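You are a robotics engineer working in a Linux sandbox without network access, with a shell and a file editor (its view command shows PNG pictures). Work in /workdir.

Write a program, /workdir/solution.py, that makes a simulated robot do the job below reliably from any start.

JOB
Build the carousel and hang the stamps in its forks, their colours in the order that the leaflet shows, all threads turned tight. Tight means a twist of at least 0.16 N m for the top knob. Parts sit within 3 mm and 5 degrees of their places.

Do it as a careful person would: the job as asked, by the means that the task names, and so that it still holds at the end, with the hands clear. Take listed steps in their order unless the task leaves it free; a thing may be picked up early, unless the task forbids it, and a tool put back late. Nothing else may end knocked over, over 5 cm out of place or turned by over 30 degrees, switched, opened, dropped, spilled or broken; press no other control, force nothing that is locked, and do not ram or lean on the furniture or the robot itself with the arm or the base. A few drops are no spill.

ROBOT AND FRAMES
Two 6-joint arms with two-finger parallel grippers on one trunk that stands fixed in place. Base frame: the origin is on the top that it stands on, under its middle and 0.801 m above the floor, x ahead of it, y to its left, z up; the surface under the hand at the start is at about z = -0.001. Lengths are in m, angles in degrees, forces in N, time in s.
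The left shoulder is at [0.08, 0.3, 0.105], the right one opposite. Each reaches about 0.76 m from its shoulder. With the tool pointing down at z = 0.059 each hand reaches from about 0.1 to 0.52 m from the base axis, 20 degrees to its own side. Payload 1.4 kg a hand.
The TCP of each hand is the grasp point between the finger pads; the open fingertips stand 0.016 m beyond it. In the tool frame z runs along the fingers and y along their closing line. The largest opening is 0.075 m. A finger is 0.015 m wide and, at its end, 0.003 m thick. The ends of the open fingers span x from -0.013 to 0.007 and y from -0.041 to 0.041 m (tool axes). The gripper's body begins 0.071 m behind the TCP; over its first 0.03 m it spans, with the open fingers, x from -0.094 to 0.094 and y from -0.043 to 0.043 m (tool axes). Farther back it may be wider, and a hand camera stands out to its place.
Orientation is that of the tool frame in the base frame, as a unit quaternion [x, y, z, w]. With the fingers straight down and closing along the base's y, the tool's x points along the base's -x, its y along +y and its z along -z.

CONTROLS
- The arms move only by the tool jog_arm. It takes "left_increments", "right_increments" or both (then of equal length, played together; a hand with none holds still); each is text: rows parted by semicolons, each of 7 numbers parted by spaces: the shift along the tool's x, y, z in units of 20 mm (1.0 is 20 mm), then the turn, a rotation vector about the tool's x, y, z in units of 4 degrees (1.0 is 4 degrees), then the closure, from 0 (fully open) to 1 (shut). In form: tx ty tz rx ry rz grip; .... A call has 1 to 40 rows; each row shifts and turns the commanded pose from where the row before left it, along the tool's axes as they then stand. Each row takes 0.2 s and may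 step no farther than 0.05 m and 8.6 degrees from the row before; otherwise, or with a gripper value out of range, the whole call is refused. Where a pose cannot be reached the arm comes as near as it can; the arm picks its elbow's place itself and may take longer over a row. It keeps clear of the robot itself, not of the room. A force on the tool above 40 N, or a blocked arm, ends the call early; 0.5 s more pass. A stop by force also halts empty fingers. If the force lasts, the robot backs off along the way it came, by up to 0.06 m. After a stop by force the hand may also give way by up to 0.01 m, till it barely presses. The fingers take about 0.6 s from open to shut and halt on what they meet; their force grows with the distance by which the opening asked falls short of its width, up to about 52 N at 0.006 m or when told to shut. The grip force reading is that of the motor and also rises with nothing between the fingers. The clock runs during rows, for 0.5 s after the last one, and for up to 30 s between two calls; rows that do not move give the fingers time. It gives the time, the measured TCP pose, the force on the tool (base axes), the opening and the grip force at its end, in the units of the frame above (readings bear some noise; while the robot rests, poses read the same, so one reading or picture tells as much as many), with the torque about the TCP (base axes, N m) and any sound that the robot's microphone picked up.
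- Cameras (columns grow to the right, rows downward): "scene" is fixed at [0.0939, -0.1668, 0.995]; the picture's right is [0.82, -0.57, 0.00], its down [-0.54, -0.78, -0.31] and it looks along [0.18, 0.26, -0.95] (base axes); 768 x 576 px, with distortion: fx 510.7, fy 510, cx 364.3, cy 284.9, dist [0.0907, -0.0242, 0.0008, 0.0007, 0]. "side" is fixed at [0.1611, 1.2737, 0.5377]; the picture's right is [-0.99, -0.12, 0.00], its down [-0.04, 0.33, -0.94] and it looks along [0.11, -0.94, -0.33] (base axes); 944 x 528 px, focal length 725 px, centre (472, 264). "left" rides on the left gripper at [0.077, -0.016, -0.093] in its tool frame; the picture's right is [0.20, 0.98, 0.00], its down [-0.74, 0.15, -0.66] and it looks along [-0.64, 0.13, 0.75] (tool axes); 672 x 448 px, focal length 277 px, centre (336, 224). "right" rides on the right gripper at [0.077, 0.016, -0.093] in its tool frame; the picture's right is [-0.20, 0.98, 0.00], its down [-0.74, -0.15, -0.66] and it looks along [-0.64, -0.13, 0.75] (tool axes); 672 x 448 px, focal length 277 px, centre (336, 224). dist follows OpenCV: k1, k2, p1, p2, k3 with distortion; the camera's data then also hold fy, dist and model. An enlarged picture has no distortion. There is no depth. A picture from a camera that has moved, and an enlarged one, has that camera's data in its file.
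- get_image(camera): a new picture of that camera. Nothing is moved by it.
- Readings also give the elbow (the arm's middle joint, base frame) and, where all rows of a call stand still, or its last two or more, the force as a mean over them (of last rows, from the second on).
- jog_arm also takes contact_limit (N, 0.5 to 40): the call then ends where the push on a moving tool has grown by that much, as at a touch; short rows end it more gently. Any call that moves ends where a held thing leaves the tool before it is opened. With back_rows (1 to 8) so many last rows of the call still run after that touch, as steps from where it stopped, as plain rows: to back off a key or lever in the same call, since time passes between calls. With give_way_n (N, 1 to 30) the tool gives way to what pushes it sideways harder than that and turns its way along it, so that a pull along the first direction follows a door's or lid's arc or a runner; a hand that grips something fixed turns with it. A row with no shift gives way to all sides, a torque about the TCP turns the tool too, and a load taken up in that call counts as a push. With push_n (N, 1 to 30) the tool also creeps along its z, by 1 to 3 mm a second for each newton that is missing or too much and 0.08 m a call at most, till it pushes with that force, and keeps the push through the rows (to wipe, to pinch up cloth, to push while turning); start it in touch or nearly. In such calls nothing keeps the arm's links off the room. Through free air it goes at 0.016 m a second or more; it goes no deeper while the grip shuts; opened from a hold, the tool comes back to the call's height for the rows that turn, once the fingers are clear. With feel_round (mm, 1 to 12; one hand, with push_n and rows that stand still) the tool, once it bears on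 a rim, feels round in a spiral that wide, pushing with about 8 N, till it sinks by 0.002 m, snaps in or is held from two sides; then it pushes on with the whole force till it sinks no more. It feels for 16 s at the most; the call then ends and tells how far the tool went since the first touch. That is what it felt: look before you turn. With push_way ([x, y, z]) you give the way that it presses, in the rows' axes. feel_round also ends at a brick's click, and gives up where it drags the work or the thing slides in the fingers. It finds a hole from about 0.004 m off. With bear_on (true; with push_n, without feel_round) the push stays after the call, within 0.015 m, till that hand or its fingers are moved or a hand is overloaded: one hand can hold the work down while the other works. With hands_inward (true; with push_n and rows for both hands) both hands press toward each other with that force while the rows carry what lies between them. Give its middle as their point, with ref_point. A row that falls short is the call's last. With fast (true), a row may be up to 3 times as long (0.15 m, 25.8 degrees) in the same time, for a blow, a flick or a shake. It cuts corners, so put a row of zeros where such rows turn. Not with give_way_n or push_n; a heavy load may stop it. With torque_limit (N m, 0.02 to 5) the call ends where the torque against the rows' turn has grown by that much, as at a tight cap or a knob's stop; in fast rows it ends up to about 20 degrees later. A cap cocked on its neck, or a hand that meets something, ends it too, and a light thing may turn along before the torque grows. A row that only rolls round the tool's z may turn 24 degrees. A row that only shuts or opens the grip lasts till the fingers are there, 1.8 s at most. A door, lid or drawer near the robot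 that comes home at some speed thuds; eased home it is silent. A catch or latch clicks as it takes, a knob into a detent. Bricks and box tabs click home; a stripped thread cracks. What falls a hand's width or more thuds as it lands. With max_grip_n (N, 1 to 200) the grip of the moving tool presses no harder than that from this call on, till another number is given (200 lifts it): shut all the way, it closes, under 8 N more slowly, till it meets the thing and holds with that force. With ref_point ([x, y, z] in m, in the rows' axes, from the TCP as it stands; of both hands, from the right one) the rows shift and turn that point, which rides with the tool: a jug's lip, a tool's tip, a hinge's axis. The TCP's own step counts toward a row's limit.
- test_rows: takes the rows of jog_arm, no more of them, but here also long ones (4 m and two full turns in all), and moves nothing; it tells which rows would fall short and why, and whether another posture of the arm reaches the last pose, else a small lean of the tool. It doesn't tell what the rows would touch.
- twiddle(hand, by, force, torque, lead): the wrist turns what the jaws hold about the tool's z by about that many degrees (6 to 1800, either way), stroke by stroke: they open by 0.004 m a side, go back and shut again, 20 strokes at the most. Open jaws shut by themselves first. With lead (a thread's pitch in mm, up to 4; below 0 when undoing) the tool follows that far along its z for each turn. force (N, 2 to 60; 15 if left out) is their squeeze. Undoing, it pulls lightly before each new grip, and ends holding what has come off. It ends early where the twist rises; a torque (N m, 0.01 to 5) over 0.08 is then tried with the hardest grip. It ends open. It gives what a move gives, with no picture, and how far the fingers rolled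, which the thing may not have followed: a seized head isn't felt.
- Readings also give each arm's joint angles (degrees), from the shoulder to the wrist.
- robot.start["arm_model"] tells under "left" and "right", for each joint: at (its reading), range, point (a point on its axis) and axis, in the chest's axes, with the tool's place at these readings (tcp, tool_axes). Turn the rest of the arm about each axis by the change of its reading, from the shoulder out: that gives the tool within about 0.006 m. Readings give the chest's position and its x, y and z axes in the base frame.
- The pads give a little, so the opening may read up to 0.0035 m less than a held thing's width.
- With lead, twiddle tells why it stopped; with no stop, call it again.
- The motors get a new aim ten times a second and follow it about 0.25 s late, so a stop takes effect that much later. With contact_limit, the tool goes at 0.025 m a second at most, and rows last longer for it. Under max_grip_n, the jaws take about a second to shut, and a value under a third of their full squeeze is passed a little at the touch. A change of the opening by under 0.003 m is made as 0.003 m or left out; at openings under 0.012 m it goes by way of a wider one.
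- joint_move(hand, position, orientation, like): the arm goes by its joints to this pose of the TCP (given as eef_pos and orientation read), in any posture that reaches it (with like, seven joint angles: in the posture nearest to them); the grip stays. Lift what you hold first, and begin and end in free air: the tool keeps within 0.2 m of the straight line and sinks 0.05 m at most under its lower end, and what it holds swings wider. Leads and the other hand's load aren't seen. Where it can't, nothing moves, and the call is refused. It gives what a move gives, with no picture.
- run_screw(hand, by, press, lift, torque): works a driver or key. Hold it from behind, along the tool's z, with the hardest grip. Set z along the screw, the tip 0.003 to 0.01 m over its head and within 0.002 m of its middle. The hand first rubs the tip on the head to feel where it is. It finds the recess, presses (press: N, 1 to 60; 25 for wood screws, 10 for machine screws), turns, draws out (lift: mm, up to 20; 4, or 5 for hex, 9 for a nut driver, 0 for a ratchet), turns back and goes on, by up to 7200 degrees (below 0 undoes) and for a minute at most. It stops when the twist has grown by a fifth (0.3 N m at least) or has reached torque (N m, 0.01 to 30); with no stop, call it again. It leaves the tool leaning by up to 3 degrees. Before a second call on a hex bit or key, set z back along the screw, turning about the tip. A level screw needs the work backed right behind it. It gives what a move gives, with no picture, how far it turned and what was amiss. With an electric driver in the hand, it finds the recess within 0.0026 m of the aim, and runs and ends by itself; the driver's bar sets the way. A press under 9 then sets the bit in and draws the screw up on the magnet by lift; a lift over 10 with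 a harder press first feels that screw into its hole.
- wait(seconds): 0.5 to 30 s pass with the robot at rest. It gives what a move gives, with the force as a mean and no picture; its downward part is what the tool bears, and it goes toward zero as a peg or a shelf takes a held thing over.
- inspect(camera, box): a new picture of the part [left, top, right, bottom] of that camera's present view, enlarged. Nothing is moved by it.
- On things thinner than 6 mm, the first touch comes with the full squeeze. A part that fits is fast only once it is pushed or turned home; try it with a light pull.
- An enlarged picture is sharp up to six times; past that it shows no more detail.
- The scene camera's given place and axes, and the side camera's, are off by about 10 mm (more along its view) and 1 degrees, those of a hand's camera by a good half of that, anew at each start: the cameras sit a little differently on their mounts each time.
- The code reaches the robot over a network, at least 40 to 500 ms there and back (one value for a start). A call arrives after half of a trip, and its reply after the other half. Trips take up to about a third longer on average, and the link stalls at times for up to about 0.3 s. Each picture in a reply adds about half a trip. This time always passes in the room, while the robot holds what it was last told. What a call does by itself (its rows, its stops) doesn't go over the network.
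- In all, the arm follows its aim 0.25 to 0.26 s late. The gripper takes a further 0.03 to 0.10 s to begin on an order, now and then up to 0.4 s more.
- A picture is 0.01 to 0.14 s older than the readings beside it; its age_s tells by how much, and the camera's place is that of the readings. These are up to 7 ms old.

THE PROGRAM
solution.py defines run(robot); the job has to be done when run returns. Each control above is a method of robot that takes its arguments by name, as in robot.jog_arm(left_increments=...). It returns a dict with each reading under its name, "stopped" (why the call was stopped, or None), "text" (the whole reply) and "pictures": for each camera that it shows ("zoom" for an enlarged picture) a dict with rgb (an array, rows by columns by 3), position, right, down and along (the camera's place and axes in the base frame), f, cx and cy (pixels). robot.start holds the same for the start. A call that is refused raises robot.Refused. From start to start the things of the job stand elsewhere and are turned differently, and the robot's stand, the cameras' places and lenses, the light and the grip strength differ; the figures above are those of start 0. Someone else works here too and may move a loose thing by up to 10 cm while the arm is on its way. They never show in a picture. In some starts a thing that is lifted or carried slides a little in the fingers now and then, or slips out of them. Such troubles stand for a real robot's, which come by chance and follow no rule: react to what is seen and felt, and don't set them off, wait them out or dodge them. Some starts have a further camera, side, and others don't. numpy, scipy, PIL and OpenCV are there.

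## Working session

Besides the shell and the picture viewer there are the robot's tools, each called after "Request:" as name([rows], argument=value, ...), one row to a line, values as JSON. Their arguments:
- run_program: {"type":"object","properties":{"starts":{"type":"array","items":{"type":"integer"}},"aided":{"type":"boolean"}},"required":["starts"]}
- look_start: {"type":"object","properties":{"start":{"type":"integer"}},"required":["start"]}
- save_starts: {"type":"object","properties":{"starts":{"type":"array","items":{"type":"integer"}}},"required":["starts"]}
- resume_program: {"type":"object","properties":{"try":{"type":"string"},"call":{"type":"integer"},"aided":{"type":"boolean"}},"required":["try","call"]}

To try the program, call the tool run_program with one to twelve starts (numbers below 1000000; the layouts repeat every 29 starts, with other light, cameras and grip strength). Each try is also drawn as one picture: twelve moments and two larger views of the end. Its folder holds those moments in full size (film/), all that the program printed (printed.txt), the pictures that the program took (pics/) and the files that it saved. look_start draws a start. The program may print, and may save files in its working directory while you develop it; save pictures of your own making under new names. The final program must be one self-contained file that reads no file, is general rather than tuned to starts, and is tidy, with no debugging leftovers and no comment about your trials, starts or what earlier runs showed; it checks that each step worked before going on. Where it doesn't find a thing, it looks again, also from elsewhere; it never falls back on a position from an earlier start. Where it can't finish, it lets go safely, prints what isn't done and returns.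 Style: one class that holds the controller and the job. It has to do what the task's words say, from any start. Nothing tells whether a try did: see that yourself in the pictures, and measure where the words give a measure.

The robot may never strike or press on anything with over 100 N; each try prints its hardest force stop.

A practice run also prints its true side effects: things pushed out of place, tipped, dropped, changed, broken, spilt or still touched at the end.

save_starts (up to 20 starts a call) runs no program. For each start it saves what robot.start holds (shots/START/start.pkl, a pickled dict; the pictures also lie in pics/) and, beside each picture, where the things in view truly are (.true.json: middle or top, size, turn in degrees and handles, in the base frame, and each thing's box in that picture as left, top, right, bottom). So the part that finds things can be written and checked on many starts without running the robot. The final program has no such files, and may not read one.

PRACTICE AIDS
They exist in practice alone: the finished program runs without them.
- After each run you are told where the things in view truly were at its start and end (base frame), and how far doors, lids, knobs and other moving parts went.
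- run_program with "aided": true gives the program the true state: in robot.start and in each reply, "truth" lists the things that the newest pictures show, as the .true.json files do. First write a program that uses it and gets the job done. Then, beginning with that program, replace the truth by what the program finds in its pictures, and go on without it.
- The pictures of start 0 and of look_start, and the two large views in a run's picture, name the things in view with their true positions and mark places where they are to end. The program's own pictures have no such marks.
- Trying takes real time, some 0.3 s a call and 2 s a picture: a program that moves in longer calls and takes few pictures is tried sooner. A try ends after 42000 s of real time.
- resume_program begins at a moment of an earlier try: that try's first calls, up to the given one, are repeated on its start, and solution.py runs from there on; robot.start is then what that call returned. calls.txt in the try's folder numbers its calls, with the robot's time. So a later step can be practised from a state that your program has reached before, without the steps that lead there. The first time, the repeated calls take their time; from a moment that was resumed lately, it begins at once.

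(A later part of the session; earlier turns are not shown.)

```bash
cd /workdir && cat src/50_handle.py
```

```text
    # ------------------------------------------------------------------- planning

    def grasps(self, thing):
        """The ways to hold a thing, each as its cost, the tool's pose and the thing's pose in it."""
        grip, pose, ways = GRIPS[thing.kind], self.pose_of(thing), []
        if isinstance(thing.holder, str):
            return [(0, self.tool(thing.holder), thing.pose)]
        for pose in [pose] + [pose @ turn(X, 180, TUBE / 2 * UP)] * (thing.kind == "tube"):
            facings, tilts, point = range(0, 360, 10), grip.tilts, grip.point
            if is_lying(pose):
                facings, tilts, point = bearing(pose[:3, 2]) + np.array([0, 180]), LYING_TILTS, 0.008 * UP
            if lean(pose) < 140 or thing.kind != "tube":
                for facing, (rank, tilt) in product(facings, enumerate(tilts)):
                    tool = tool_pose(apply(pose, grip.height * UP), facing, tilt) @ inv(shift(point))
                    ways.append((0.7 * rank, tool, inv(tool) @ pose))
        return ways

    def stack_height(self):
        return BOSS + sum(STACK[thing.kind] for thing in self.held_by(self.foot))

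    def rod_goals(self, thing):
        """Where a part may be let go on the rod: as low as the gripper's body allows."""
        height, period = self.stack_height(), KINDS[thing.kind].period or 10
        falls = [ROD_TOP - 0.004 - height] if thing.kind == "knob" else np.arange(0.001, 0.056, 0.006)
        first = bearing(self.foot.pose[:3, 3] - arm_base("left")) + period / 2
        return [Record(pose=shift(self.foot.pose[:3, 3] + (height + fall) * UP) @ turn(UP, first + yaw),
                       cost=fall / 0.01 + abs(wrap(yaw, period)) / 10, spin=0,
                       entry=(ROD_TOP + 0.018 - height - fall) * UP, exit=(0.06, 0.005))
                for yaw in range(0, 360, 10) for fall in falls if height + fall < ROD_TOP - 0.003]

    def fork_goals(self, stamp):
        """Where a stamp may be hung, each with the spin that its wheel needs beforehand."""
        wheel = self.part(stamp.kind.replace("stamp", "wheel"))
        colours, period = self.order[wheel.kind], KINDS[wheel.kind].period
        forks, spins, goals = range(0, 360, period), [0], []
        for other in self.held_by(wheel):
            steps = colours.index(stamp.paint) - colours.index(other.paint)
            forks, spins = [other.fork + steps * period], range(-150, 181, 30)
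        bother = 30 if isinstance(stamp.holder, str) else 4
        for fork, spin, side in product(forks, spins, (90, -90)):
            seat = shift(FORK_RADIUS[wheel.kind] * heading(fork) + (PLATE - UNDER_HEAD) * UP)
            seat = seat @ turn(UP, fork + side)
            frame = upright(self.pose_of(wheel)) @ turn(UP, spin)
            goals.append(Record(pose=frame @ seat, cost=bother * bool(spin) + abs(spin) / 50, spin=spin,
                                entry=0.034 * frame[:3, :3] @ heading(fork) + RAISED * UP,
                                exit=(0.025, 0.03), wheel=wheel, fork=fork, seat=seat))
        return goals

    def goals(self, thing):
        return self.rod_goals(thing) if thing.kind in STACK else self.fork_goals(thing)

    def plan(self, thing, goals):
        """The best hand, grasp and goal for bringing a thing to one of the goals, or None."""
        @lru_cache(maxsize=None)
        def obstacles(hand, spin):
            body = goals[0].wheel if spin else self.foot
            with self.supposing(body, body.holder, self.pose_of(body) @ turn(UP, spin)):
                return self.obstacles(hand, [thing], True)

        @lru_cache(maxsize=None)
        def crowding(hand, joints, opening, spin, grasp):
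            load = grasp is not None and Record(kind=thing.kind, pose=grasps[grasp])
            gap = self.clearance(hand, np.array(joints), obstacles(hand, spin),
                                 GRIPS[thing.kind].width + opening, load)
            return (max(0.018 - gap, 0) / 0.007) ** 2 if gap > 0.0055 else np.inf

        held, best = isinstance(thing.holder, str), Record(cost=np.inf)
        grasp_costs, tools, grasps = map(np.array, zip(*self.grasps(thing)))
        taking = np.array([picking_path(tool) for tool in tools])
        seats = np.array([goal.pose for goal in goals]) @ inv(grasps)[:, None]
        entries = np.array([shift(goal.entry) for goal in goals])
        placing = np.stack([seats, entries @ seats, withdrawn(seats, *goals[0].exit)], 2)
        goal_costs = obliqueness(seats, entries[:, :3, 3]) + [goal.cost for goal in goals]
        for hand in [thing.holder] if held else [hand for hand in SIDE if not self.load(hand)]:
            take, place = self.joints_for(hand, taking), self.joints_for(hand, placing)
            costs = (strain(place, 4 * held).max(-1) + goal_costs
                     + (0 if held else (grasp_costs + strain(take).max(-1))[:, None]))
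            for i, j in zip(*np.unravel_index(np.argsort(costs, axis=None), costs.shape)):
                cost = costs[i, j]
                if cost >= best.cost:
                    break
                checks = [(joints, SPREAD, 0, None) for joints in take[i] if not held]
                checks += [(joints, RELEASE, goals[j].spin, grasp)
                           for joints, grasp in zip(place[i, j], (None, i, None))]
                for joints, *state in checks:
                    if cost < best.cost:
                        cost += crowding(hand, tuple(joints.round(1)), *state)
                if cost < best.cost:
                    best = Record(cost=cost, hand=hand, thing=thing, tool=tools[i], grasp=grasps[i],
                                  goal=goals[j])
        return best if best.cost < np.inf else None

    # -------------------------------------------------------------------- picking

    def see(self, hand, thing):
        """Measure a thing with a hand's camera. Tell whether it was there."""
        shape = shape_of(thing.kind)
        point = apply(self.pose_of(thing), shape.middle)
        return bool(self.measure([hand], thing, [], point, min(shape.size + 0.018, 0.075)))

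    def pick(self, plan, lift=0.04):
        """Take a thing as planned and lift it."""
        hand, thing, arm, grip = plan.hand, plan.thing, self.arms[plan.hand], GRIPS[plan.thing.kind]
        self.rest(OTHER[hand])
        self.back_out(hand)
        arm.opening = grip.width + SPREAD
        self.go(hand, self.joints_for(hand, picking_path(plan.tool)[0]))
        self.put(thing, thing.holder, plan.tool @ plan.grasp)
        spot = apply(self.pose_of(thing), grip.height * UP)
        for stage in (1, 2):
            if not self.see(hand, thing):
                thing.misses.append(apply(self.pose_of(thing), KINDS[thing.kind].spot * UP))
                raise RuntimeError(f"the {thing.name} is not where it was")
            path = picking_path(shift(apply(self.pose_of(thing), grip.height * UP) - spot) @ plan.tool)
            arm.way_out = path[stage - 1::-1]
            if not self.steer(hand, path[stage], slack=3 - stage):
                raise RuntimeError(f"the hand met something on its way to the {thing.name}")
        self.set_opening(hand, 0)
        if not self.holds(hand, thing):
            self.set_opening(hand, max(grip.width, self.width(hand)) + SPREAD)
            raise RuntimeError(f"the fingers missed the {thing.name}")
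        self.put(thing, hand, self.pose_of(thing))
        thing.misses, arm.way_out = [], [shift(lift * UP) @ path[2]]
        self.back_out(hand)
        if not self.see(hand, thing):
            raise RuntimeError(f"the {thing.name} lies askew in the fingers")

    def let_go(self, hand, goal):
        self.release(hand)
        self.arms[hand].way_out = [withdrawn(self.tool(hand), *goal.exit)]
        self.back_out(hand)

    @contextmanager
    def placing(self, thing, goal):
        """Carry a thing to a goal's entry, and let go at the end, also where it slipped in by itself."""
        hand = thing.holder
        self.rest(OTHER[hand])
        self.go(hand, self.joints_for(hand, shift(goal.entry) @ goal.pose @ inv(thing.pose)))
        try:
            yield hand
        except RuntimeError:
            if self.load(hand):
                raise
        self.let_go(hand, goal)

    # ------------------------------------------------------------ parts on the rod

    def watch(self, hand, point):
        """Bring a free hand's camera to where it sees a point from nearby."""
        outward = SIDE[hand] * bearing(point - arm_base(hand))
        obstacles, distance = self.obstacles(hand), norm((point - arm_base(hand))[:2])
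        self.arms[hand].opening = FULL_OPENING
        for gap, aside, tilt in product((0.15, 0.19, 0.23, 0.11), (0, 15, -15, 30), (48, 40, 32)):
            joints = posture(hand, outward + aside, max(distance - gap, 0.15), point[2] + 0.035, tilt)
            if joint_margin(joints) > 4 and self.clearance(hand, joints, obstacles) > 0.035:
                return self.go(hand, joints)

    def on_axis(self, thing, height):
        """The tool's pose that holds its load on the rod's axis at a height."""
        on_foot = upright(inv(self.foot.pose) @ self.pose_of(thing))
        on_foot[:3, 3] = height * UP
        return self.foot.pose @ on_foot @ inv(thing.pose)

    def sight_rod(self, cameras, thing, height):
        """Measure a part against the rod at about a height; return its pose in the foot's frame."""
        below = sorted((other for other in self.held_by(self.foot) if other is not thing),
                       key=lambda other: other.pose[2, 3])
        near = [other for other in below[-1:] if other.pose[2, 3] + STACK[other.kind] > height - 0.04]
        seen = self.measure(cameras, thing, [self.foot] + near, apply(self.foot.pose, height * UP), 0.052)
        if thing not in seen or len(seen) < 2:
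            raise RuntimeError(f"the {thing.name} is not seen at the rod")
        return inv(self.foot.pose) @ self.pose_of(thing)

    def centre_over_rod(self, hand, thing):
        """Bring a held part's bore right over the rod's top."""
        for number in range(8):
            seen = self.sight_rod([hand, OTHER[hand]], thing, ROD_TOP + 0.006)
            if number and norm(seen[:2, 3]) < (0.7 + 0.1 * number) * MM and lean(seen) < 1.2:
                return
            self.steer(hand, self.on_axis(thing, ROD_TOP + 0.005), 0.003)
        raise RuntimeError(f"the {thing.name} does not come to rest over the rod")

    def slide_on(self, thing, goal):
        """Put a held part over the rod and let it down to its place."""
        low = goal.pose[2, 3] - self.foot.pose[2, 3]
        with self.placing(thing, goal) as hand:
            cameras = [hand, OTHER[hand]]
            self.watch(OTHER[hand], apply(self.foot.pose, ROD_TOP * UP))
            self.centre_over_rod(hand, thing)
            self.arms[hand].way_out = [shift(0.012 * UP) @ self.tool(hand)]
            self.glide(hand, self.on_axis(thing, max(low, ROD_TOP - 0.008)), 0.002, contact_limit=18)
            seen = self.sight_rod(cameras, thing, ROD_TOP)
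            if seen[2, 3] > max(low, ROD_TOP - 0.007) + 0.003 or norm(seen[:2, 3]) > 0.0025:
                raise RuntimeError(f"the {thing.name} did not go over the rod")
            if not any(self.glide(hand, self.on_axis(thing, low), 0.005, contact_limit=22) for _ in range(6)):
                if self.pose_of(thing)[2, 3] > goal.pose[2, 3] + 0.015:
                    raise RuntimeError(f"the {thing.name} sticks on the rod")
        self.put_on_rod(thing, ROD_TOP - 0.005 if thing.kind == "knob" else self.stack_height())
        self.confirm_on_rod(cameras, thing)

    def put_on_rod(self, thing, height):
        self.put(thing, self.foot, upright(self.pose_of(thing)))
        thing.pose[:3, 3] = height * UP

    def confirm_on_rod(self, cameras, thing):
        """Check that a part sits on the rod where it is believed to."""
        seat, thing.doubtful = thing.pose, True
        try:
            miss = self.sight_rod(cameras, thing, seat[2, 3] + STACK[thing.kind]) - seat
        finally:
            self.put_on_rod(thing, seat[2, 3])
        if norm(miss[:2, 3]) > 0.004 or abs(miss[2, 3]) > 0.006:
            raise RuntimeError(f"the {thing.name} is not in its place")
        thing.doubtful = False

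    # ------------------------------------------------------------------- the knob

    def at_knob(self, facing, tilt, up=0):
        point = apply(self.pose_of(self.part("knob")), (GRIPS["knob"].height + up) * UP)
        return tool_pose(point, facing, tilt) @ inv(shift(GRIPS["knob"].point))

    def best_stroke(self):
        """The hand, the tilt and the clockwise facings of the longest stroke on the knob."""
        strokes = []
        for hand, tilt in product(SIDE, (28, 34, 40, 46)):
            obstacles = self.obstacles(hand, [self.part("knob")], True)
            middle, facings = bearing(self.foot.pose[:3, 3] - arm_base(hand)), set()
            for way in (1, -1):
                for facing in middle + way * np.arange(0, 61, 7.5):
                    joints, above = (self.joints_for(hand, self.at_knob(facing, tilt, up)) for up in (0, 0.03))
                    if (min(joint_margin(joints), joint_margin(above) + 5) < 8
                            or self.clearance(hand, joints, obstacles, 0.04) < 0.012):
                        break
                    facings.add(facing)
            reach = norm(self.foot.pose[:3, 3] - arm_base(hand))
            strokes.append((len(facings) - tilt / 20 - 5 * reach, hand, tilt, sorted(facings)[::-1]))
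        _, hand, tilt, facings = max(strokes)
        if len(facings) < 5:
            raise RuntimeError("the knob cannot be reached for turning")
        return hand, tilt, facings

    def thread_left(self, hand):
        """Measure the carousel's place, and how high the knob still stands over the small wheel."""
        knob, wheel = self.part("knob"), self.part("small wheel")
        seen = self.measure([hand], knob, [wheel], apply(self.foot.pose, 0.195 * UP), 0.055)
        self.put_on_rod(knob, knob.pose[2, 3])
        if len(seen) < 2:
            raise RuntimeError("the knob is not seen on the rod")
        return knob.pose[2, 3] - self.stack_height()

    def stroke(self, hand, tilt, facings, push, rows):
        """Grip the knob and turn it, pressing down so that the foot stays put.

        Return the twists that were read, one for every so many rows.
        """
        knob, twists = self.part("knob"), []
        self.steer(hand, self.at_knob(facings[0], tilt), slack=1.4)
        self.set_opening(hand, 0)
        gripped = self.holds(hand, knob)
        postures = [self.joints_for(hand, self.at_knob(facing, tilt)) for facing in facings]
        if gripped:
            self.play(hand, [pressing(hand, postures[0], push)], 0.005)
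            for first in range(1, len(postures), rows):
                self.play(hand, [pressing(hand, joints, push) for joints in postures[first:first + rows]], 0.06)
                twists.append(self.reply[hand + "_torque"][2])
            self.play(hand, postures[-1:], 0.005)
        self.set_opening(hand, GRIPS["knob"].width + SPREAD)
        if not gripped:
            raise RuntimeError("the fingers missed the knob")
        return twists

    def screw_down(self):
        """Turn the knob home, stroke by stroke, till it takes well over the twist asked for."""
        hand, tilt, facings = self.best_stroke()
        arm, running = self.arms[hand], []
        self.rest(OTHER[hand])
        arm.opening = GRIPS["knob"].width + SPREAD
        self.go(hand, self.joints_for(hand, self.at_knob(facings[0], tilt, 0.03)))
        arm.way_out = [self.tool(hand)]
        for number in range(70):
            left = self.thread_left(hand)
            if len(running) > 3 and running[-1] > np.percentile(running, 40) + 0.75 * TIGHT:
                slowly = np.linspace(facings[0], facings[0] - 18, 7)
                twist = np.median(self.stroke(hand, tilt, slowly, 11, 1)[2:]) - np.percentile(running, 40)
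                self.glide(hand, self.at_knob(facings[0], tilt))
                if twist > 1.6 * TIGHT:
                    self.tight = min(left, self.thread_left(hand)) < 0.002
                    break
            running += self.stroke(hand, tilt, facings, 6, len(facings) if left > 0.0015 else 4)
            self.play(hand, [self.joints_for(hand, self.at_knob(facing, tilt)) for facing in facings[::-1]], 0.06)
        self.back_out(hand)
        if not self.tight:
            raise RuntimeError("the knob does not go tight")

    # ------------------------------------------------------------------ the stamps

    def at_fork(self, stamp, goal, out, up):
        """The tool's pose that holds a stamp so far outside and above its seat."""
        wheel = self.pose_of(goal.wheel)
        head = upright(wheel @ goal.seat @ shift(UNDER_HEAD * UP))
        away = out * unit(wheel[:3, :3] @ heading(goal.fork) * (1, 1, 0)) + up * UP
        return shift(away) @ head @ shift(-UNDER_HEAD * UP) @ inv(stamp.pose)

    def sight_fork(self, hand, stamp, goal):
        """Measure a stamp against its wheel, and return the step from its seat to where it is."""
        seat = goal.seat @ shift(UNDER_HEAD * UP)
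        point = (apply(self.pose_of(stamp), 0.036 * UP) * 2 + self.pose_of(goal.wheel)[:3, 3]) / 3
        if len(self.measure([hand], stamp, [goal.wheel], point, 0.07)) < 2:
            raise RuntimeError(f"the {stamp.name} is not seen at the {goal.wheel.name}")
        return offset(seat, inv(self.pose_of(goal.wheel)) @ self.pose_of(stamp) @ shift(UNDER_HEAD * UP))

    def lower_into_fork(self, hand, stamp, goal):
        self.arms[hand].way_out = [self.at_fork(stamp, goal, out, RAISED) for out in (0, 0.034)]
        self.sight_fork(hand, stamp, goal)
        self.steer(hand, self.at_fork(stamp, goal, -0.0003, 0.003), 0.003)
        self.glide(hand, self.at_fork(stamp, goal, -0.0003, 0.0005), 0.002)

    def put_in_fork(self, stamp, goal):
        self.put(stamp, goal.wheel, self.pose_of(stamp))
        stamp.fork, stamp.doubtful = goal.fork, True

    def confirm_hung(self, hand, stamp, goal):
        """Check that a stamp hangs in its fork. It stays doubtful if it needs setting straight."""
        miss = self.sight_fork(hand, stamp, goal)
        if norm(miss[:3]) > 0.016:
            raise RuntimeError(f"the {stamp.name} is not in its fork")
        errors = np.r_[miss[:3] @ heading(goal.fork) / 0.0022, norm(miss[:3]) / 0.0035,
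                       norm(miss[3:5]) / 4.5, abs(miss[5]) / 3]
        stamp.doubtful = errors.max() > 1 + 0.15 * stamp.rounds
        stamp.rounds += stamp.doubtful

    def hang(self, stamp, goal):
        """Slide a held stamp's neck into its fork from outside, and let its head down on it."""
        with self.placing(stamp, goal) as hand:
            for _ in range(2):
                self.sight_fork(hand, stamp, goal)
                self.steer(hand, self.at_fork(stamp, goal, 0.025, RAISED), 0.004)
            self.arms[hand].way_out = [self.tool(hand)]
            self.glide(hand, self.at_fork(stamp, goal, 0.0015, RAISED), 0.003)
            self.lower_into_fork(hand, stamp, goal)
        self.put_in_fork(stamp, goal)
        self.confirm_hung(hand, stamp, goal)

    def lead_round(self, stamps, spin):
        """Take one of the hanging stamps, spin its wheel by it and set it straight in its fork."""
        plans = [self.plan(stamp, [goal for goal in self.fork_goals(stamp) if goal.spin == spin])
                 for stamp in stamps]
        plan = min(filter(None, plans), key=lambda plan: plan.cost, default=None)
        if plan is None:
            return False
        hand, stamp, goal = plan.hand, plan.thing, plan.goal
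        try:
            self.pick(plan, 0.005)
            self.sight_fork(hand, stamp, goal)
            start, axis = self.at_fork(stamp, goal, 0.0025, 0.005), self.foot.pose[:3, 3]
            self.play(hand, [self.joints_for(hand, turn(UP, angle, axis) @ start)
                             for angle in np.linspace(0, spin, abs(spin) // 3 + 1)])
            goal.wheel.pose = turn(UP, spin) @ goal.wheel.pose
            self.lower_into_fork(hand, stamp, goal)
        finally:
            self.let_go(hand, goal)
            self.put_in_fork(stamp, goal)
        self.confirm_hung(hand, stamp, goal)
        return True

    # ------------------------------------------------------------- setting aside

    def free_places(self, thing):
        """Places on the work top that look flat and have room, the best first."""
        size = shape_of(thing.kind).size
        grid = np.array(list(product(np.arange(0.14, 0.42, 0.02), np.arange(-0.42, 0.5, 0.02), [0.0])))
        tree = cKDTree(np.vstack([apply(self.pose_of(other), shape_of(other.kind).cloud)[:, :2]
                                  for other in self.known() if other is not thing]))
        room = np.minimum(tree.query(grid[:, :2])[0], distance_to(self.fixtures, grid)) - size
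        costs = np.maximum(0.1 - room, 0) / 0.03 + norm(grid - (0.27, 0, 0), axis=1) / 0.15
        self.park()
        view = self.look("scene", np.array([0.28, 0.04, 0]), 0.5)
        reach = 2 * int((size + 0.012) * view.f / view.distance) + 1
        contrast = cv2.dilate(np.sqrt(view.tensor[..., 2]), cv2.getStructuringElement(cv2.MORPH_ELLIPSE, (reach, reach)))
        costs += np.minimum(sample(contrast, project(view, grid)[None])[0], 0.12) / 0.02
        places = []
        for place in grid[room > 0.025][np.argsort(costs[room > 0.025])]:
            if all(norm(place - other) > 0.1 for other in places):
                places.append(place)
        return places[:5]

    def set_aside(self, thing, to_be_fitted=False):
        """Stand a thing at a free place, if asked at one from which it can be fitted.

        What lies and cannot be stood up at once is laid there. Tell whether it could be done.
        """
        def fits_from(place):
            with self.supposing(thing, None, shift(place)):
                return not to_be_fitted or self.plan(thing, self.goals(thing))

        pose = self.pose_of(thing)
        if not thing.holder and not self.plan(thing, [table_goal(pose)]):
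            return False
        places = list(filter(fits_from, self.free_places(thing)))
        for rest, place in product((np.eye(4), nearest_rest(thing.kind, pose)), places):
            plan = self.plan(thing, [table_goal(shift(place + BOARD * UP) @ turn(UP, yaw) @ rest)
                                     for yaw in range(0, 360, 10)])
            if plan:
                if not thing.holder:
                    self.pick(plan)
                self.put_down(thing, plan.goal)
                return True
        return False

    def put_down(self, thing, goal):
        """Lower a held thing till the work top bears it, and let go."""
        with self.placing(thing, goal) as hand:
            self.see(hand, thing)
            for height in np.arange(0.005, -0.015, -0.002):
                tool = shift(height * UP) @ goal.pose @ inv(thing.pose)
                self.glide(hand, tool, 0.005)
                if height < 0 and self.tool(hand)[2, 3] > tool[2, 3] + 0.0025:
                    break
        if not self.see(hand, thing):
            raise RuntimeError(f"the {thing.name} did not stay where it was put")
```

```bash
cd /workdir && cat src/60_job.py; cat dev/harness.py dev/e9.py dev/ed.py dev/L dev/S
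```

```text
    # --------------------------------------------------------------------- the job

    def prepare(self):
        """Calibrate, read the leaflet and find the kit."""
        self.order = self.read_leaflet(self.calibrate())
        for wheel, colours in self.order.items():
            for colour in colours:
                self.new_thing(wheel.replace("wheel", "stamp"), colour)
        for kind, paint in PARTS:
            self.new_thing(kind, paint)
        self.take_stock()
        self.floor, self.caution = PEGS, 0

    def shows(self, view, thing):
        """Whether a view shows a thing where it is believed to be; None if that place is hidden."""
        match = self.match(view, thing)
        painted = has_its_paint(view, thing, match.pose, self.screens(view, thing))
        return painted and bool(match.score > SEEN)

    def review_carousel(self):
        """Find the carousel and the turn of its wheels anew. Return what seems gone from it."""
        wheels = [thing for thing in self.fitted() if thing.kind in FORKS]
        if not self.measure(["scene"], None, [self.foot] + wheels, apply(self.foot.pose, 0.1 * UP), 0.13):
            self.find(self.foot, self.tiles())
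            self.foot.pose = shift(self.foot.pose[:3, 3] * (1, 1, 0))
        view = self.look("scene", apply(self.foot.pose, 0.12 * UP), 0.11)
        for wheel in wheels:
            for _ in range(FORKS[wheel.kind]):
                if any(self.shows(view, stamp) for stamp in self.held_by(wheel)):
                    break
                wheel.pose = wheel.pose @ turn(UP, KINDS[wheel.kind].period)
        return [thing for thing in self.fitted() if (thing.doubtful and not self.shows(view, thing))
                or ("stamp" in thing.kind and self.shows(view, thing) is False)]

    def outlooks(self):
        """Sets of views of the work top: the scene camera's, then those of the hands' cameras."""
        for outward in PARKING:
            self.park(outward)
            yield self.tiles()
        for hand, outward in product(SIDE, (60, 20, -20, -60)):
            self.rest(OTHER[hand])
            joints = posture(hand, outward, 0.22, 0.3, 20)
            if not self.load(hand) and self.route(hand, joints):
                self.arms[hand].opening = FULL_OPENING
                self.go(hand, joints)
                ahead = heading(outward * SIDE[hand])
                yield [self.look(hand, arm_base(hand) * (1, 1, 0) + reach * ahead, 0.15)
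                       for reach in (0.16, 0.32, 0.48)]

    def take_stock(self):
        """Find the carousel and all loose things anew."""
        self.park()
        sought = self.loose() + self.review_carousel()
        for thing in self.loose():
            thing.pose = None
        for views in self.outlooks():
            sought = [thing for thing in sought if not self.find(thing, views)]
            if all(thing.holder and not thing.doubtful for thing in sought):
                break
        self.unseen = sought

    def steps_left(self):
        steps = list(STEPS)
        for thing in self.fitted():
            steps.remove(thing.kind)
        return steps

    def fit_one(self, kind):
        """Take the next action that brings a thing of a kind nearer to its place."""
        things = [thing for thing in self.known() if thing.kind == kind and thing not in self.fitted()]
        loads = list(filter(None, map(self.load, SIDE)))
        if not things:
            raise RuntimeError(f"a {kind} is nowhere to be seen")
        plans = [self.plan(thing, self.goals(thing)) for thing in loads or things if thing in things]
        plan = min(filter(None, plans), key=lambda plan: plan.cost, default=None)
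        if plan is None:
            if not any(self.set_aside(thing, thing in things) for thing in loads or things):
                raise RuntimeError(f"the {things[0].name} cannot be brought to its place")
        elif plan.goal.spin:
            spins = [int(np.clip(plan.goal.spin, -most, most)) for most in (90, 60, 30)]
            if not any(self.lead_round(self.held_by(plan.goal.wheel), spin) for spin in spins):
                raise RuntimeError(f"the {plan.goal.wheel.name} cannot be turned")
        elif not loads:
            self.pick(plan)
        elif kind in STACK:
            self.slide_on(plan.thing, plan.goal)
        else:
            self.hang(plan.thing, plan.goal)

    def settle_doubt(self, thing):
        """Look again at a part on the rod, or set a hanging stamp straight."""
        if thing.kind in STACK:
            for hand in SIDE:
                self.watch(hand, apply(self.foot.pose, ROD_TOP * UP))
            self.confirm_on_rod(list(SIDE), thing)
        elif not self.lead_round([thing], 0):
            thing.doubtful = False

    def tidy_up(self):
        """Stand up a thing that lies, or take one from under the wheels. Tell whether there was one."""
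        for thing in self.loose():
            if thing.pose is not None and thing.rounds < 3 and not any(map(self.load, SIDE)):
                cloud = apply(inv(self.foot.pose) @ thing.pose, shape_of(thing.kind).cloud)
                if (is_lying(thing.pose) or norm(cloud[:, :2], axis=1).min() < SWEEP * (thing.kind not in FORKS)) \
                        and self.set_aside(thing):
                    thing.rounds += 1
                    return True
        return False

    def act(self):
        """Take the next action. Tell whether there was anything left to do."""
        doubtful = [thing for thing in self.fitted() if thing.doubtful]
        if not self.order:
            self.prepare()
        elif doubtful:
            self.settle_doubt(doubtful[0])
        elif self.part("knob") in self.fitted() and not self.tight:
            self.screw_down()
        elif not self.steps_left():
            return False
        elif not self.tidy_up():
            self.fit_one(self.steps_left()[0])
        return True

    def build(self):
        """Work through the leaflet's steps. Take stock after anything that goes wrong, and at the end."""
        actions, unsure = Counter(), False
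        while max(actions.values(), default=0) < PATIENCE:
            actions[len(self.steps_left())] += 1
            try:
                if unsure and self.order:
                    self.take_stock()
                busy = self.act()
                if unsure and not busy:
                    return
                unsure = not busy
            except (RuntimeError, self.robot.Refused) as trouble:
                print(f"Looking again: {trouble}.")
                unsure = True

    def finish(self):
        """Put down what is still held, move the hands clear and tell what is not done."""
        for hand in SIDE:
            with suppress(RuntimeError, self.robot.Refused):
                if self.load(hand):
                    self.set_aside(self.load(hand))
            with suppress(RuntimeError, self.robot.Refused):
                self.rest(hand)
        undone = [f"a {kind} is not fitted" for kind in self.steps_left()]
        undone += [f"the {thing.name} is not surely in its place" for thing in self.fitted()
                   if thing.doubtful or thing in self.unseen]
        undone += ["the knob is not tight"] * (not self.tight)
        print("Not done: " + "; ".join(undone) + "." if undone else "The carousel is built and filled.")


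def run(robot):
    builder = CarouselBuilder(robot)
    builder.build()
    builder.finish()


# ===================================================================== dev harness
import os, sys, time, pickle, traceback
np.set_printoptions(suppress=True, precision=2, linewidth=200)
U6 = np.array([1000, 1000, 1000, 1, 1, 1])
class Tap:
    def __init__(s, robot):
        s.r = robot; s.start = robot.start; s.Refused = robot.Refused; s.n = 0; s.np = 0; s.truth = robot.start.get('truth'); s.t = 0
        s.f = open('replies.txt', 'w', buffering=1)
    def __getattr__(s, name):
        def call(**k):
            r = getattr(s.r, name)(**k); s.n += 1
            if r.get('truth'): s.truth = r['truth']
            if name in ('inspect', 'get_image'): s.np += 1
            else:
                s.t = r.get('time_s', s.t)
                print(s.n, name, {a: (b.count(';') + 1 if 'incr' in a else b) for a, b in k.items()}, r['text'].replace('\n', ' | '), file=s.f)
                if r.get('stopped'): log('STOPPED', r['stopped'][:110])
                for key in r:
                    if 'sound' in key or 'heard' in key: log('SOUND', key, r[key])
            return r
        return call
TAP = None; MARKS = True; STOP = None
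def log(*a): print('[%d t%.0f c%.0f]' % (TAP.n, TAP.t, time.process_time()), *a)
def overlay(view, items, name):
    im = (255 * (view.rgb[..., ::-1] / 255.) ** 0.75).astype('u1').copy()
    for (kind, pose, screens), col in zip(items, [(255, 0, 255), (0, 255, 0), (255, 255, 0)] * 9):
        for u in outline(view, kind, pose, screens, 260)[1]: cv2.circle(im, tuple(int(x) for x in np.round((u - 0.5) * 16)), 13, col, -1, cv2.LINE_AA, 4)
    os.makedirs('ov', exist_ok=True)
    cv2.imwrite('ov/%04d_%s_%s.jpg' % (getattr(view, 'n', TAP.n), view.camera, name.replace(' ', '_')), im[::-1, ::-1] if view.camera in SIDE else im)
class Dev(CarouselBuilder):
    def snap(s, *a):
        v = super().snap(*a); v.n = TAP.n
        os.makedirs('views', exist_ok=True)
        pickle.dump({**vars(v), 'rgb': cv2.imencode('.jpg', v.rgb, [1, 96])[1]}, open('views/%04d.pkl' % v.n, 'wb'))
        return v
    def play(s, hand, postures, *a, **k):
        before = s.arms[hand].aim.copy(); ok = super().play(hand, postures, *a, **k)
        print(TAP.n, SIDE[hand], int(ok), *np.round(np.r_[s.arms[hand].aim, s.joints(hand), postures[-1], postures[-2] if len(postures) > 1 else before], 3), file=open('joints.txt', 'a'))
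        return ok
    def find(s, thing, views):
        ok = super().find(thing, views)
        log('find', thing.name, ok, ok and (apply(thing.pose, shape_of(thing.kind).middle) * 1000, round(lean(thing.pose))))
        return ok
    def match(s, view, thing):
        m = super().match(view, thing); s.shown.setdefault(view.n, (view, []))[1].append((thing.kind, m.pose, s.screens(view, thing)))
        print(TAP.n, view.camera, thing.name, '%.2f' % m.score, (m.step * U6).round(1), file=open('match.txt', 'a')); s.sc.append(round(float(m.score), 2)); return m
    def shows(s, view, thing):
        s.shown = {}; s.sc = []; r = super().shows(view, thing); log(' shows', thing.name, r, s.sc); s.shown = {}; return r
    def measure(s, cameras, thing, *a, **k):
        s.shown = {}; s.sc = []; r = super().measure(cameras, thing, *a, **k)
        for view, items in s.shown.values(): overlay(view, items, thing.name if thing else 'carousel')
        s.shown = {}; return r
    def sight_rod(s, cams, thing, h):
        try: r = super().sight_rod(cams, thing, h)
        except RuntimeError: log(' rod unseen', s.sc); raise
        log(' rod', (r[:3, 3] * 1000).round(1), 'lean %.1f' % lean(r), s.sc); return r
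    def sight_fork(s, hand, stamp, goal):
        try: r = super().sight_fork(hand, stamp, goal)
        except RuntimeError: log(' fork unseen', s.sc); raise
        R = turn(UP, -goal.fork)[:3, :3]; log(' fork', (R @ r[:3] * 1000).round(1), (R @ r[3:]).round(1), s.sc); return r
    def thread_left(s, hand):
        a = s.foot.pose[:3, 3].copy(); r = super().thread_left(hand); s.tl = ('left %.1f' % (r * 1000), s.sc, ((s.foot.pose[:3, 3] - a) * 1000).round(1)); return r
    def stroke(s, hand, tilt, facings, *a):
        r = super().stroke(hand, tilt, facings, *a); log(' stroke', hand, tilt, round(facings[0] - facings[-1]), r, *s.tl); return r
    def act(s):
        if MARKS and s.order: s.mark('%04d' % (TAP.n + 1))
        if STOP and STOP(s): return False
        return super().act()
    def steer(s, hand, goal, *a, **k):
        n = TAP.n; r = super().steer(hand, goal, *a, **k); print(TAP.n, 'steer', TAP.n - n, (offset(s.tool(hand), goal) * U6).round(1), file=open('match.txt', 'a')); return r
    def see(s, hand, thing):
        a = s.pose_of(thing) @ shift(shape_of(thing.kind).middle); r = super().see(hand, thing); log(' see', thing.name, s.sc, (offset(a, s.pose_of(thing) @ shift(shape_of(thing.kind).middle)) * U6).round(1)); return r
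    def pick(s, p, *a):
        a_, b = p.tool, p.goal.pose @ inv(p.grasp)
        log('PICK', p.thing.name, p.hand, 'cost %.1f' % p.cost, 'pick %.0f/%.0f place %.0f/%.0f' % (wrap(bearing(a_[:3, 1]) - 90), 180 - lean(a_), wrap(bearing(b[:3, 1]) - 90), 180 - lean(b)), (p.tool[:3, 3] * 1000).round(), (p.goal.pose[:3, 3] * 1000).round(), p.goal.spin)
        return super().pick(p, *a)
    def put_down(s, thing, goal):
        log('PUT DOWN', thing.name, (goal.pose[:3, 3] * 1000).round(), round(lean(goal.pose))); return super().put_down(thing, goal)
    def mark(s, name):
        s.reply = s.robot.wait(seconds=0.5); print(TAP.n, name, file=open('marks.txt', 'a'))
        pickle.dump(({k: v for k, v in vars(s).items() if k != 'robot'}, s.robot.start, TAP.n), open('mark_%s.pkl' % name, 'wb'))
def begin(robot, resume=None):
    global TAP
    sys.stdout = open('log.txt', 'w', buffering=1); cv2.setNumThreads(1)
    TAP = Tap(robot)
    if resume:
        state, TAP.start, TAP.n = pickle.load(open('/workdir/runs/' + resume, 'rb'))
    b = Dev(TAP)
    b.shown = {}
    if resume:
        if 'plan' in state: state['order'] = state.pop('plan')
        vars(b).update(state); vars(b).setdefault('unseen', [])
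        for a in b.arms.values(): a.aim = a.aim - vars(a).pop('lag', 0)
        if not hasattr(b.foot, 'holder'):
            for t in b.things: t.holder = None
            b.floor, b.caution = PEGS, 0; b.foot.pose = shift(apply(b.foot.pose, 0.05 * UP) - 0.05 * UP)
        for t in b.things:
            for k, v in dict(fork=None, doubtful=False, rounds=0, misses=[]).items(): vars(t).setdefault(k, v)
        for a in b.arms.values(): vars(a).setdefault('way_out', [])
    return b
import resource
RESUME = None
PATIENCE = 9
def run(robot):
    b = begin(robot, RESUME)
    try:
        b.build(); b.finish()
    except Exception: traceback.print_exc(file=sys.stdout)
    log('END', resource.getrusage(resource.RUSAGE_SELF).ru_maxrss // 1024, 'MB')
def sub(path, old, new, count=1):
    s=open(path).read(); assert s.count(old)>=1,(path,old); open(path,'w').write(s.replace(old,new) if count==0 else s.replace(old,new,count))
def between(path, a, b, new):
    s=open(path).read(); i=s.index(a); j=s.index(b,i) if b else len(s); open(path,'w').write(s[:i]+new+s[j:])
H,S,V,F,C,M,N,P,J=['/workdir/src/'+x+'.py' for x in ('00_head','10_shapes','20_vision','22_search','25_calib','30_motion','40_sense','50_handle','60_job')]
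#!/bin/bash
cd /workdir; d=$(ls -d runs/* | tail -1); [ -n "$1" ] && d=$(ls -d runs/$1* | tail -1); echo $d; cut -c1-220 $d/log.txt | sed 's/  */ /g; s/\[ /[/g; s/ \]/]/g'
#!/bin/bash
# short summary of runs with a prefix
cd /workdir; for d in $(ls -d runs/$1*); do echo "== $d"; python3 - $d <<'PY'
import sys,re
out=[];n=0
for l in open(sys.argv[1]+'/log.txt'):
    l=l.strip(); m=re.match(r'\[(\d+) t(\d+) c(\d+)\] *(.*)',l)
    if not m: out.append(f'\n  <{n}> '+l[:150]+'\n  '); continue
    n=m[1];s=m[4]
    if s.startswith('PICK'):
        w=s.split(); h='l' if ' left ' in s else 'r'; c=re.search(r'cost (\S+)',s)[1]
        out.append(('~'+w[-1] if w[-1]!='0' else '')+f'{w[1][:3]}:{h}{float(c):.0f}')
    elif s.startswith('PUT'): out.append(f'PUT@{n}')
    elif s.startswith('SOUND'): out.append(f'{s[12:50]}@{n}')
    elif s.startswith('STOPPED'): out.append(f'stop@{n}'+('' if 'as much as was asked' in s else '('+s[8:90]+')'))
    elif s.startswith('find') and 'False' in s: out.append(f'unfound({s[5:-12]})')
    elif s.startswith('shows') and 'True' not in s: out.append(f'({s})')
    elif s.startswith('END'): out.append(f'END n{n} t{m[2]} c{m[3]} {s[4:]}')
print('  '+re.sub(r'\n\s+\n','\n',' '.join(out))[:int(2600)])
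PY
done
```

```bash
cd /workdir && ls runs | tail -8; dev/L 018_start5 | head -60; sed -n 1,3p runs/018_start5/marks.txt
```

```text
015_start0
016_start0
017_start0
018_start11
018_start4
018_start5
018_start6
018_start7
runs/018_start5
[13 t10 c1] find foot True (array([287.36, 146.53, 117.46]), 0)
[98 t117 c19] find red stamp True (array([235.68, 400.99, 36.83]), 0)
[99 t117 c20] find orange stamp True (array([298.67, 446.79, 37.56]), 0)
[100 t117 c20] find yellow stamp True (array([230.52, 519.26, 36.99]), 0)
[101 t117 c21] find green stamp True (array([182.11, 515.76, 37.62]), 0)
[102 t117 c21] find blue stamp True (array([162.54, 375.26, 35.47]), 0)
[103 t117 c21] find black stamp True (array([231.08, 302.96, 35.48]), 0)
[104 t117 c22] find white stamp True (array([297.81, 517.3 , 40.41]), 0)
[105 t117 c22] find purple stamp True (array([162.23, 446.33, 37.73]), 0)
[106 t117 c23] find teal stamp True (array([162.81, 302.99, 35.25]), 0)
[107 t117 c23] find pink stamp True (array([230.26, 446.13, 38.63]), 0)
[108 t117 c23] find large wheel True (array([262.74, -26.64, 14.3]), 0)
[109 t117 c24] find small wheel True (array([291.79, -184.14, 13.72]), 0)
[110 t117 c25] find tube True (array([96.94, -176.42, 37.93]), 0)
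[111 t117 c25] find tube True (array([198.36, -181.37, 40.4]), 0)
[112 t117 c25] find knob True (array([47.33, -155.46, 10.56]), 71)
[114 t145 c26] PICK knob right cost 7.6 pick 32/32 place -58/32 [49. -154. 19.] [212. -407. 16.] 0
[118 t159 c26] see knob [0.84] [0.6 -0.4 1.4 0.3 0.6 0.3]
Looking again: the hand met something on its way to the knob.
[141 t182 c27] find red stamp True (array([235.7 , 401.03, 36.75]), 0)
[142 t182 c28] find orange stamp True (array([298.67, 446.79, 37.54]), 0)
[143 t182 c28] find yellow stamp True (array([230.52, 519.37, 36.84]), 0)
[144 t182 c28] find green stamp True (array([182.1 , 515.72, 37.67]), 0)
[145 t182 c28] find blue stamp True (array([162.54, 375.27, 35.47]), 0)
[146 t182 c29] find black stamp True (array([231.05, 302.91, 35.6]), 0)
[147 t182 c30] find white stamp True (array([297.86, 517.41, 40.27]), 0)
[148 t182 c30] find purple stamp True (array([162.23, 446.34, 37.7]), 0)
[149 t182 c30] find teal stamp True (array([162.82, 303.01, 35.19]), 0)
[150 t182 c30] find pink stamp True (array([230.4 , 446.57, 38.]), 0)
[151 t182 c31] find large wheel True (array([262.71, -26.65, 14.42]), 0)
[152 t182 c31] find small wheel True (array([291.75, -184.14, 13.88]), 0)
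[153 t182 c32] find tube True (array([96.93, -176.43, 38.18]), 0)
[154 t182 c32] find tube True (array([198.51, -181.37, 39.49]), 0)
[155 t182 c33] find knob True (array([47.32, -155.42, 10.06]), 71)
[157 t195 c33] PICK knob right cost 8.1 pick 32/40 place -68/40 [48. -155. 18.] [214. -406. 16.] 0
[161 t209 c33] see knob [0.85] [1.2 -1.4 1.9 0.4 0.5 0.5]
Looking again: the hand met something on its way to the knob.
[184 t232 c34] find red stamp True (array([235.69, 401.07, 36.69]), 0)
[185 t232 c34] find orange stamp True (array([298.73, 446.9 , 37.35]), 0)
[186 t232 c35] find yellow stamp True (array([230.58, 519.45, 36.67]), 0)
[187 t232 c35] find green stamp True (array([182.11, 515.71, 37.7]), 0)
[188 t232 c35] find blue stamp True (array([162.52, 375.19, 35.59]), 0)
[189 t232 c36] find black stamp True (array([231.01, 302.8 , 35.86]), 0)
[190 t232 c36] find white stamp True (array([297.82, 517.33, 40.38]), 0)
[191 t232 c37] find purple stamp True (array([162.25, 446.45, 37.52]), 0)
[192 t232 c37] find teal stamp True (array([162.81, 302.99, 35.25]), 0)
[193 t232 c37] find pink stamp True (array([230.34, 446.35, 38.33]), 0)
[194 t232 c37] find large wheel True (array([262.71, -26.65, 14.41]), 0)
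[195 t232 c38] find small wheel True (array([291.83, -184.15, 13.57]), 0)
[196 t232 c38] find tube True (array([96.99, -176.45, 37.91]), 0)
[197 t232 c39] find tube True (array([198.39, -181.38, 40.23]), 0)
[198 t232 c39] find knob True (array([47.31, -155.43, 9.89]), 71)
[201 t245 c39] PICK knob right cost 8.1 pick 32/32 place -58/32 [49. -154. 19.] [212. -407. 16.] 0
[205 t259 c40] see knob [0.83] [0.7 -0.5 1.9 0.2 0.6 0.1]
Looking again: the hand met something on its way to the knob.
[228 t282 c41] find red stamp True (array([235.62, 400.89, 37.02]), 0)
[229 t282 c41] find orange stamp True (array([298.7 , 446.85, 37.44]), 0)
[230 t282 c41] find yellow stamp True (array([230.55, 519.41, 36.75]), 0)
[231 t282 c42] find green stamp True (array([182. , 515.25, 38.4]), 0)
113 0113
156 0156
199 0199
```

```bash
cd /workdir && cat dev/fake.py dev/off.py dev/F dev/mont.py
```

```text
exec(open('/workdir/dev/off.py').read())
import json,traceback
def truth_of(st):
    out=[]
    for cam in ('scene','left','right','side'):
        for f in glob.glob(f'/workdir/shots/{st}/pics/*{cam}.true.json'):
            t=json.load(open(f))
            for x in (t if isinstance(t,list) else t.get('things',t)):
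                if 'centre' in x and not any(x['centre']==y['centre'] for y in out): x.setdefault('tilt',0); x.setdefault('yaw',0); out.append(x)
    return out
FIX=pickle.load(open('/workdir/runs/007_start0/mark_survey.pkl','rb'))[0]['fixtures']
class FR:
    class Refused(Exception): pass
class Fake(CarouselBuilder):
    verbose=False
    def __init__(s,st):
        r=FR(); r.start=pickle.load(open(f'/workdir/shots/{st}/start.pkl','rb')); super().__init__(r)
    def joints(s,h): return s.arms[h].aim if h in s.arms else posture(h,70,*WAYPOINTS[0])
    def width(s,h): return GRIPS[s.load(h).kind].width if s.load(h) else s.arms[h].opening
    def holds(s,h,t): return True
    def play(s,h,postures,stride=0.035,**k):
        for p in postures:
            if joint_margin(p)<0: s.note('!range')
            s.dist+=travel(s.arms[h].aim,p); s.arms[h].aim=np.array(p)
        return True
    def measure(s,cams,thing,parts,*a): return [t for t in [thing]+parts if t]
    def take_stock(s): s.park()
    def look(s,cam,point,radius):
        v=view_of(s.robot.start['pictures']['scene'],s.camera_pose('scene')); v.distance=1.0; v.tensor=np.zeros(v.rgb.shape,np.float32); return v
    def screw_down(s):
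        h,t,f=s.best_stroke(); s.note(f'screw:{h[0]}{t}/{f[0]-f[-1]:.0f}'); s.rest(OTHER[h]); s.go(h,s.joints_for(h,s.at_knob(f[0],t,0.03))); s.glide(h,s.at_knob(f[0],t)); s.glide(h,s.at_knob(f[0],t,0.03)); s.tight=True; s.put_on_rod(s.part('knob'),s.stack_height())
    def note(s,x):
        s.notes.append(x)
        if s.verbose: print(x)
    def pick(s,p,*a):
        b=p.goal.pose@inv(p.grasp)
        s.note((f'~{p.goal.spin}' if a else '')+f'{p.thing.name.split()[0][:3]}:{p.hand[0]}{p.cost:.0f}'+(f'[{wrap(bearing(p.tool[:3,1])-90):.0f}>{wrap(bearing(b[:3,1])-90):.0f}/{180-lean(b):.0f}]' if s.verbose or lean(s.pose_of(p.thing))>30 else ''))
        super().pick(p,*a)
    def set_aside(s,t,f=False):
        r=super().set_aside(t,f)
        if r: s.note(f'ASIDE{(s.pose_of(t)[:2,3]*1000).round()}{lean(t.pose):.0f}')
        if r: t.pose=shift(-apply(t.pose,shape_of(t.kind).cloud)[:,2].min()*UP)@t.pose
        return r
def make(st):
    b=Fake(st); b.notes=[]; b.dist=0; tr=truth_of(st); names=list(STAMP_PAINTS); si=0
    z0=next(t for t in tr if t['name']=='carousel foot')['foot_top_z'][0]
    b.order={'large wheel':names[:6],'small wheel':names[6:]}; b.floor,b.caution=PEGS,0
    for t in tr:
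        k=kind_of_truth(t)
        if not k: continue
        p={'tube':'steel','knob':'black'}.get(k,'bottle green')
        if 'stamp' in k: p=names[si]; si+=1
        th=b.foot if k=='foot' else b.new_thing(k,p)
        th.pose=shift(-z0*UP)@truth_pose(t)
        if k=='foot': th.pose=shift(th.pose[:3,3])
        if t['tilt']>20: lay(th,t['centre'],t['yaw'],0)
    yaw=bearing(b.part('large wheel').pose[:3,3]-b.part('small wheel').pose[:3,3])-90
    Mv=shift(b.foot.pose[:3,3])@turn(UP,np.clip(yaw,-10,10)+8)@shift((-0.373,-0.0999,0))
    b.fixtures=FIX[:4]+[p@inv(Mv) for p in FIX[4:]]
    if not any(t.kind=='knob' for t in b.things): b.new_thing('knob','black').pose=shift((0.2,0.2,0))
    return b
def lay(th,c,yaw,i):
    r=turn(UP,yaw)@turn(*KINDS[th.kind].falls[i]); sh=shape_of(th.kind)
    th.pose=shift(np.r_[np.array(c[:2])-apply(r,sh.middle)[:2],-apply(r,sh.cloud)[:,2].min()])@r
def drive(b,until=None):
    for _ in range(70):
        try:
            if (until and until(b)) or not b.act(): return True
        except RuntimeError as e: b.note(f'ERR({e})'); return False
        if sum(n.startswith('ASIDE') for n in b.notes)>4: return False
    return False
if __name__=='__main__' and sys.argv[0].endswith('fake.py'):
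    for st in map(int,sys.argv[1:]):
        t0=time.time(); b=make(st); ok=drive(b); print(st,len(b.things),ok,f'{time.time()-t0:.0f}s',' '.join(b.notes),flush=True)
def why(b,hand,joints,obstacles,opening=None,load=None):
    frames=b.frames(hand,joints)
    if opening is None: opening=GRIPS[load.kind].width if load else b.arms[hand].opening
    balls=gripper_balls(hand,opening)
    if load:
        pts=apply(load.pose,shape_of(load.kind).cloud[::7]); balls=np.vstack([balls,np.c_[pts,np.zeros(len(pts))]])
    near,far=link_balls(frames); loc=np.vstack([far*0,balls]); balls=np.vstack([far,moved_balls(frames[-1],balls)]); c,r=balls[:,:3],balls[:,3]
    own=(cdist(c,near[:,:3])-near[:,3]).min(1)-0.005; own[:len(far)]=1
    D=dict(own=own,things=obstacles.tree.query(c)[0],arm=(cdist(c,obstacles.balls[:,:3])-obstacles.balls[:,3]).min(1)-0.01,fix=distance_to(b.fixtures,c),floor=c[:,2]-np.where(r>0,*obstacles.floors))
    return {k:(round(1000*(v-r).min()),int((v-r).argmin()),(loc[(v-r).argmin(),:3]*1000).round().tolist()) for k,v in D.items() if (v-r).min()<0.025}
def whypick(b,t,n=3):
    print(t.name,(apply(b.pose_of(t),GRIPS[t.kind].height*UP)*1000).round(),'axis',round(bearing(b.pose_of(t)[:3,2])),'foot',(b.foot.pose[:2,3]*1000).round())
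    for hand in SIDE:
        o=b.obstacles(hand,[t],True); R=[]
        for c,tool,g in b.grasps(t):
            J=[b.joints_for(hand,p) for p in picking_path(tool)]
            m=min(map(joint_margin,J))
            if m<0: continue
            gaps=[b.clearance(hand,j,o,GRIPS[t.kind].width+SPREAD) for j in J]
            R.append((min(min(gaps)*1000,m*1.0),wrap(bearing(tool[:3,1])-90),tool,m,gaps,J))
        for r in sorted(R,key=lambda r:-r[0])[:n]:
            k=int(np.argmin(r[4])); tool=r[2]
            print('  ',hand,'facing %.0f tilt %.0f margin %.0f'%(r[1],np.degrees(np.arcsin(-tool[2,0])),r[3]),(np.array(r[4])*1000).round(),r[5][k].round(),why(b,hand,r[5][k],o,GRIPS[t.kind].width+SPREAD))
import sys,pickle,time,glob,os
os.environ['OPENBLAS_NUM_THREADS']='1'
sys.path.insert(0,'/workdir/dev')
for _f in sorted(glob.glob('/workdir/src/*.py')): pass
exec(compile(''.join(open(_f).read() for _f in sorted(glob.glob('/workdir/src/*.py'))),'src','exec'))
from mont import mont
np.set_printoptions(suppress=True,precision=2,linewidth=170)
def draw(view,kind,pose,screens=(),im=None,col=(0,255,0),above=-1,count=400):
    if im is None: im=(255*(view.rgb[...,::-1]/255.)**0.75).astype('u1').copy()
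    p,px,n=outline(view,kind,pose,screens,count,above)
    for u in px: cv2.circle(im,tuple(np.round((u-0.5)*16).astype(int)),10,col,-1,cv2.LINE_AA,4)
    return im
def crop(im,px,pad=20,asp=1.0):
    lo=px.min(0)-pad;hi=px.max(0)+pad;c=(lo+hi)/2;h=max((hi-lo)[1],(hi-lo)[0]/asp)
    return cv2.getRectSubPix(im,(int(h*asp),int(h)),(float(c[0]),float(c[1])))
def readpose(r,h):
    T=shift(r[h+'_eef_pos']);T[:3,:3]=Rotation.from_quat(r[h+'_orientation']).as_matrix(); return T
def kind_of_truth(t):
    return {'carousel foot':'foot','spacer tube':'tube','top knob':'knob','large wheel':'large wheel','small wheel':'small wheel'}.get(t['name']) or (('large stamp' if sorted(t['size'])[1]>0.034 else 'small stamp') if t['name']=='office stamp' else None)
def truth_pose(t): return shift([*t['centre'][:2],t['foot_top_z'][0]])@turn(UP,t['yaw'])
def lv(run,n):
    d=pickle.load(open(f'/workdir/runs/{run}/views/{n:04d}.pkl','rb')); d['rgb']=cv2.imdecode(d['rgb'],1); return studied(Record(**d))
U6=np.array([1000,1000,1000,1,1,1])
#!/bin/bash
cd /workdir; (python3 dev/fake.py 0 1 3 4 5 6 7 > /tmp/a.txt 2>&1 & python3 dev/fake.py 8 9 10 11 12 13 14 > /tmp/b.txt 2>&1; wait); cat /tmp/a.txt /tmp/b.txt
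import sys, cv2, numpy as np
def mont(paths, out, cols=3, w=640, labels=None):
    ims=[]
    for i,p in enumerate(paths):
        im=cv2.imread(p) if isinstance(p,str) else p
        if im is None: continue
        h=int(im.shape[0]*w/im.shape[1]); im=cv2.resize(im,(w,h),interpolation=cv2.INTER_AREA if w<im.shape[1] else cv2.INTER_CUBIC)
        lab=labels[i] if labels else (p[-34:] if isinstance(p,str) else str(i))
        cv2.putText(im,lab,(3,14),0,0.45,(0,0,0),3);cv2.putText(im,lab,(3,14),0,0.45,(0,255,255),1)
        ims.append(im)
    H=max(i.shape[0] for i in ims)
    rows=(len(ims)+cols-1)//cols
    M=np.zeros((rows*H,cols*w,3),np.uint8)
    for i,im in enumerate(ims):
        M[i//cols*H:i//cols*H+im.shape[0],i%cols*w:(i%cols+1)*w]=im
    cv2.imwrite(out,M)
if __name__=="__main__":
    mont(sys.argv[4:],sys.argv[1],int(sys.argv[2]),int(sys.argv[3]))
```

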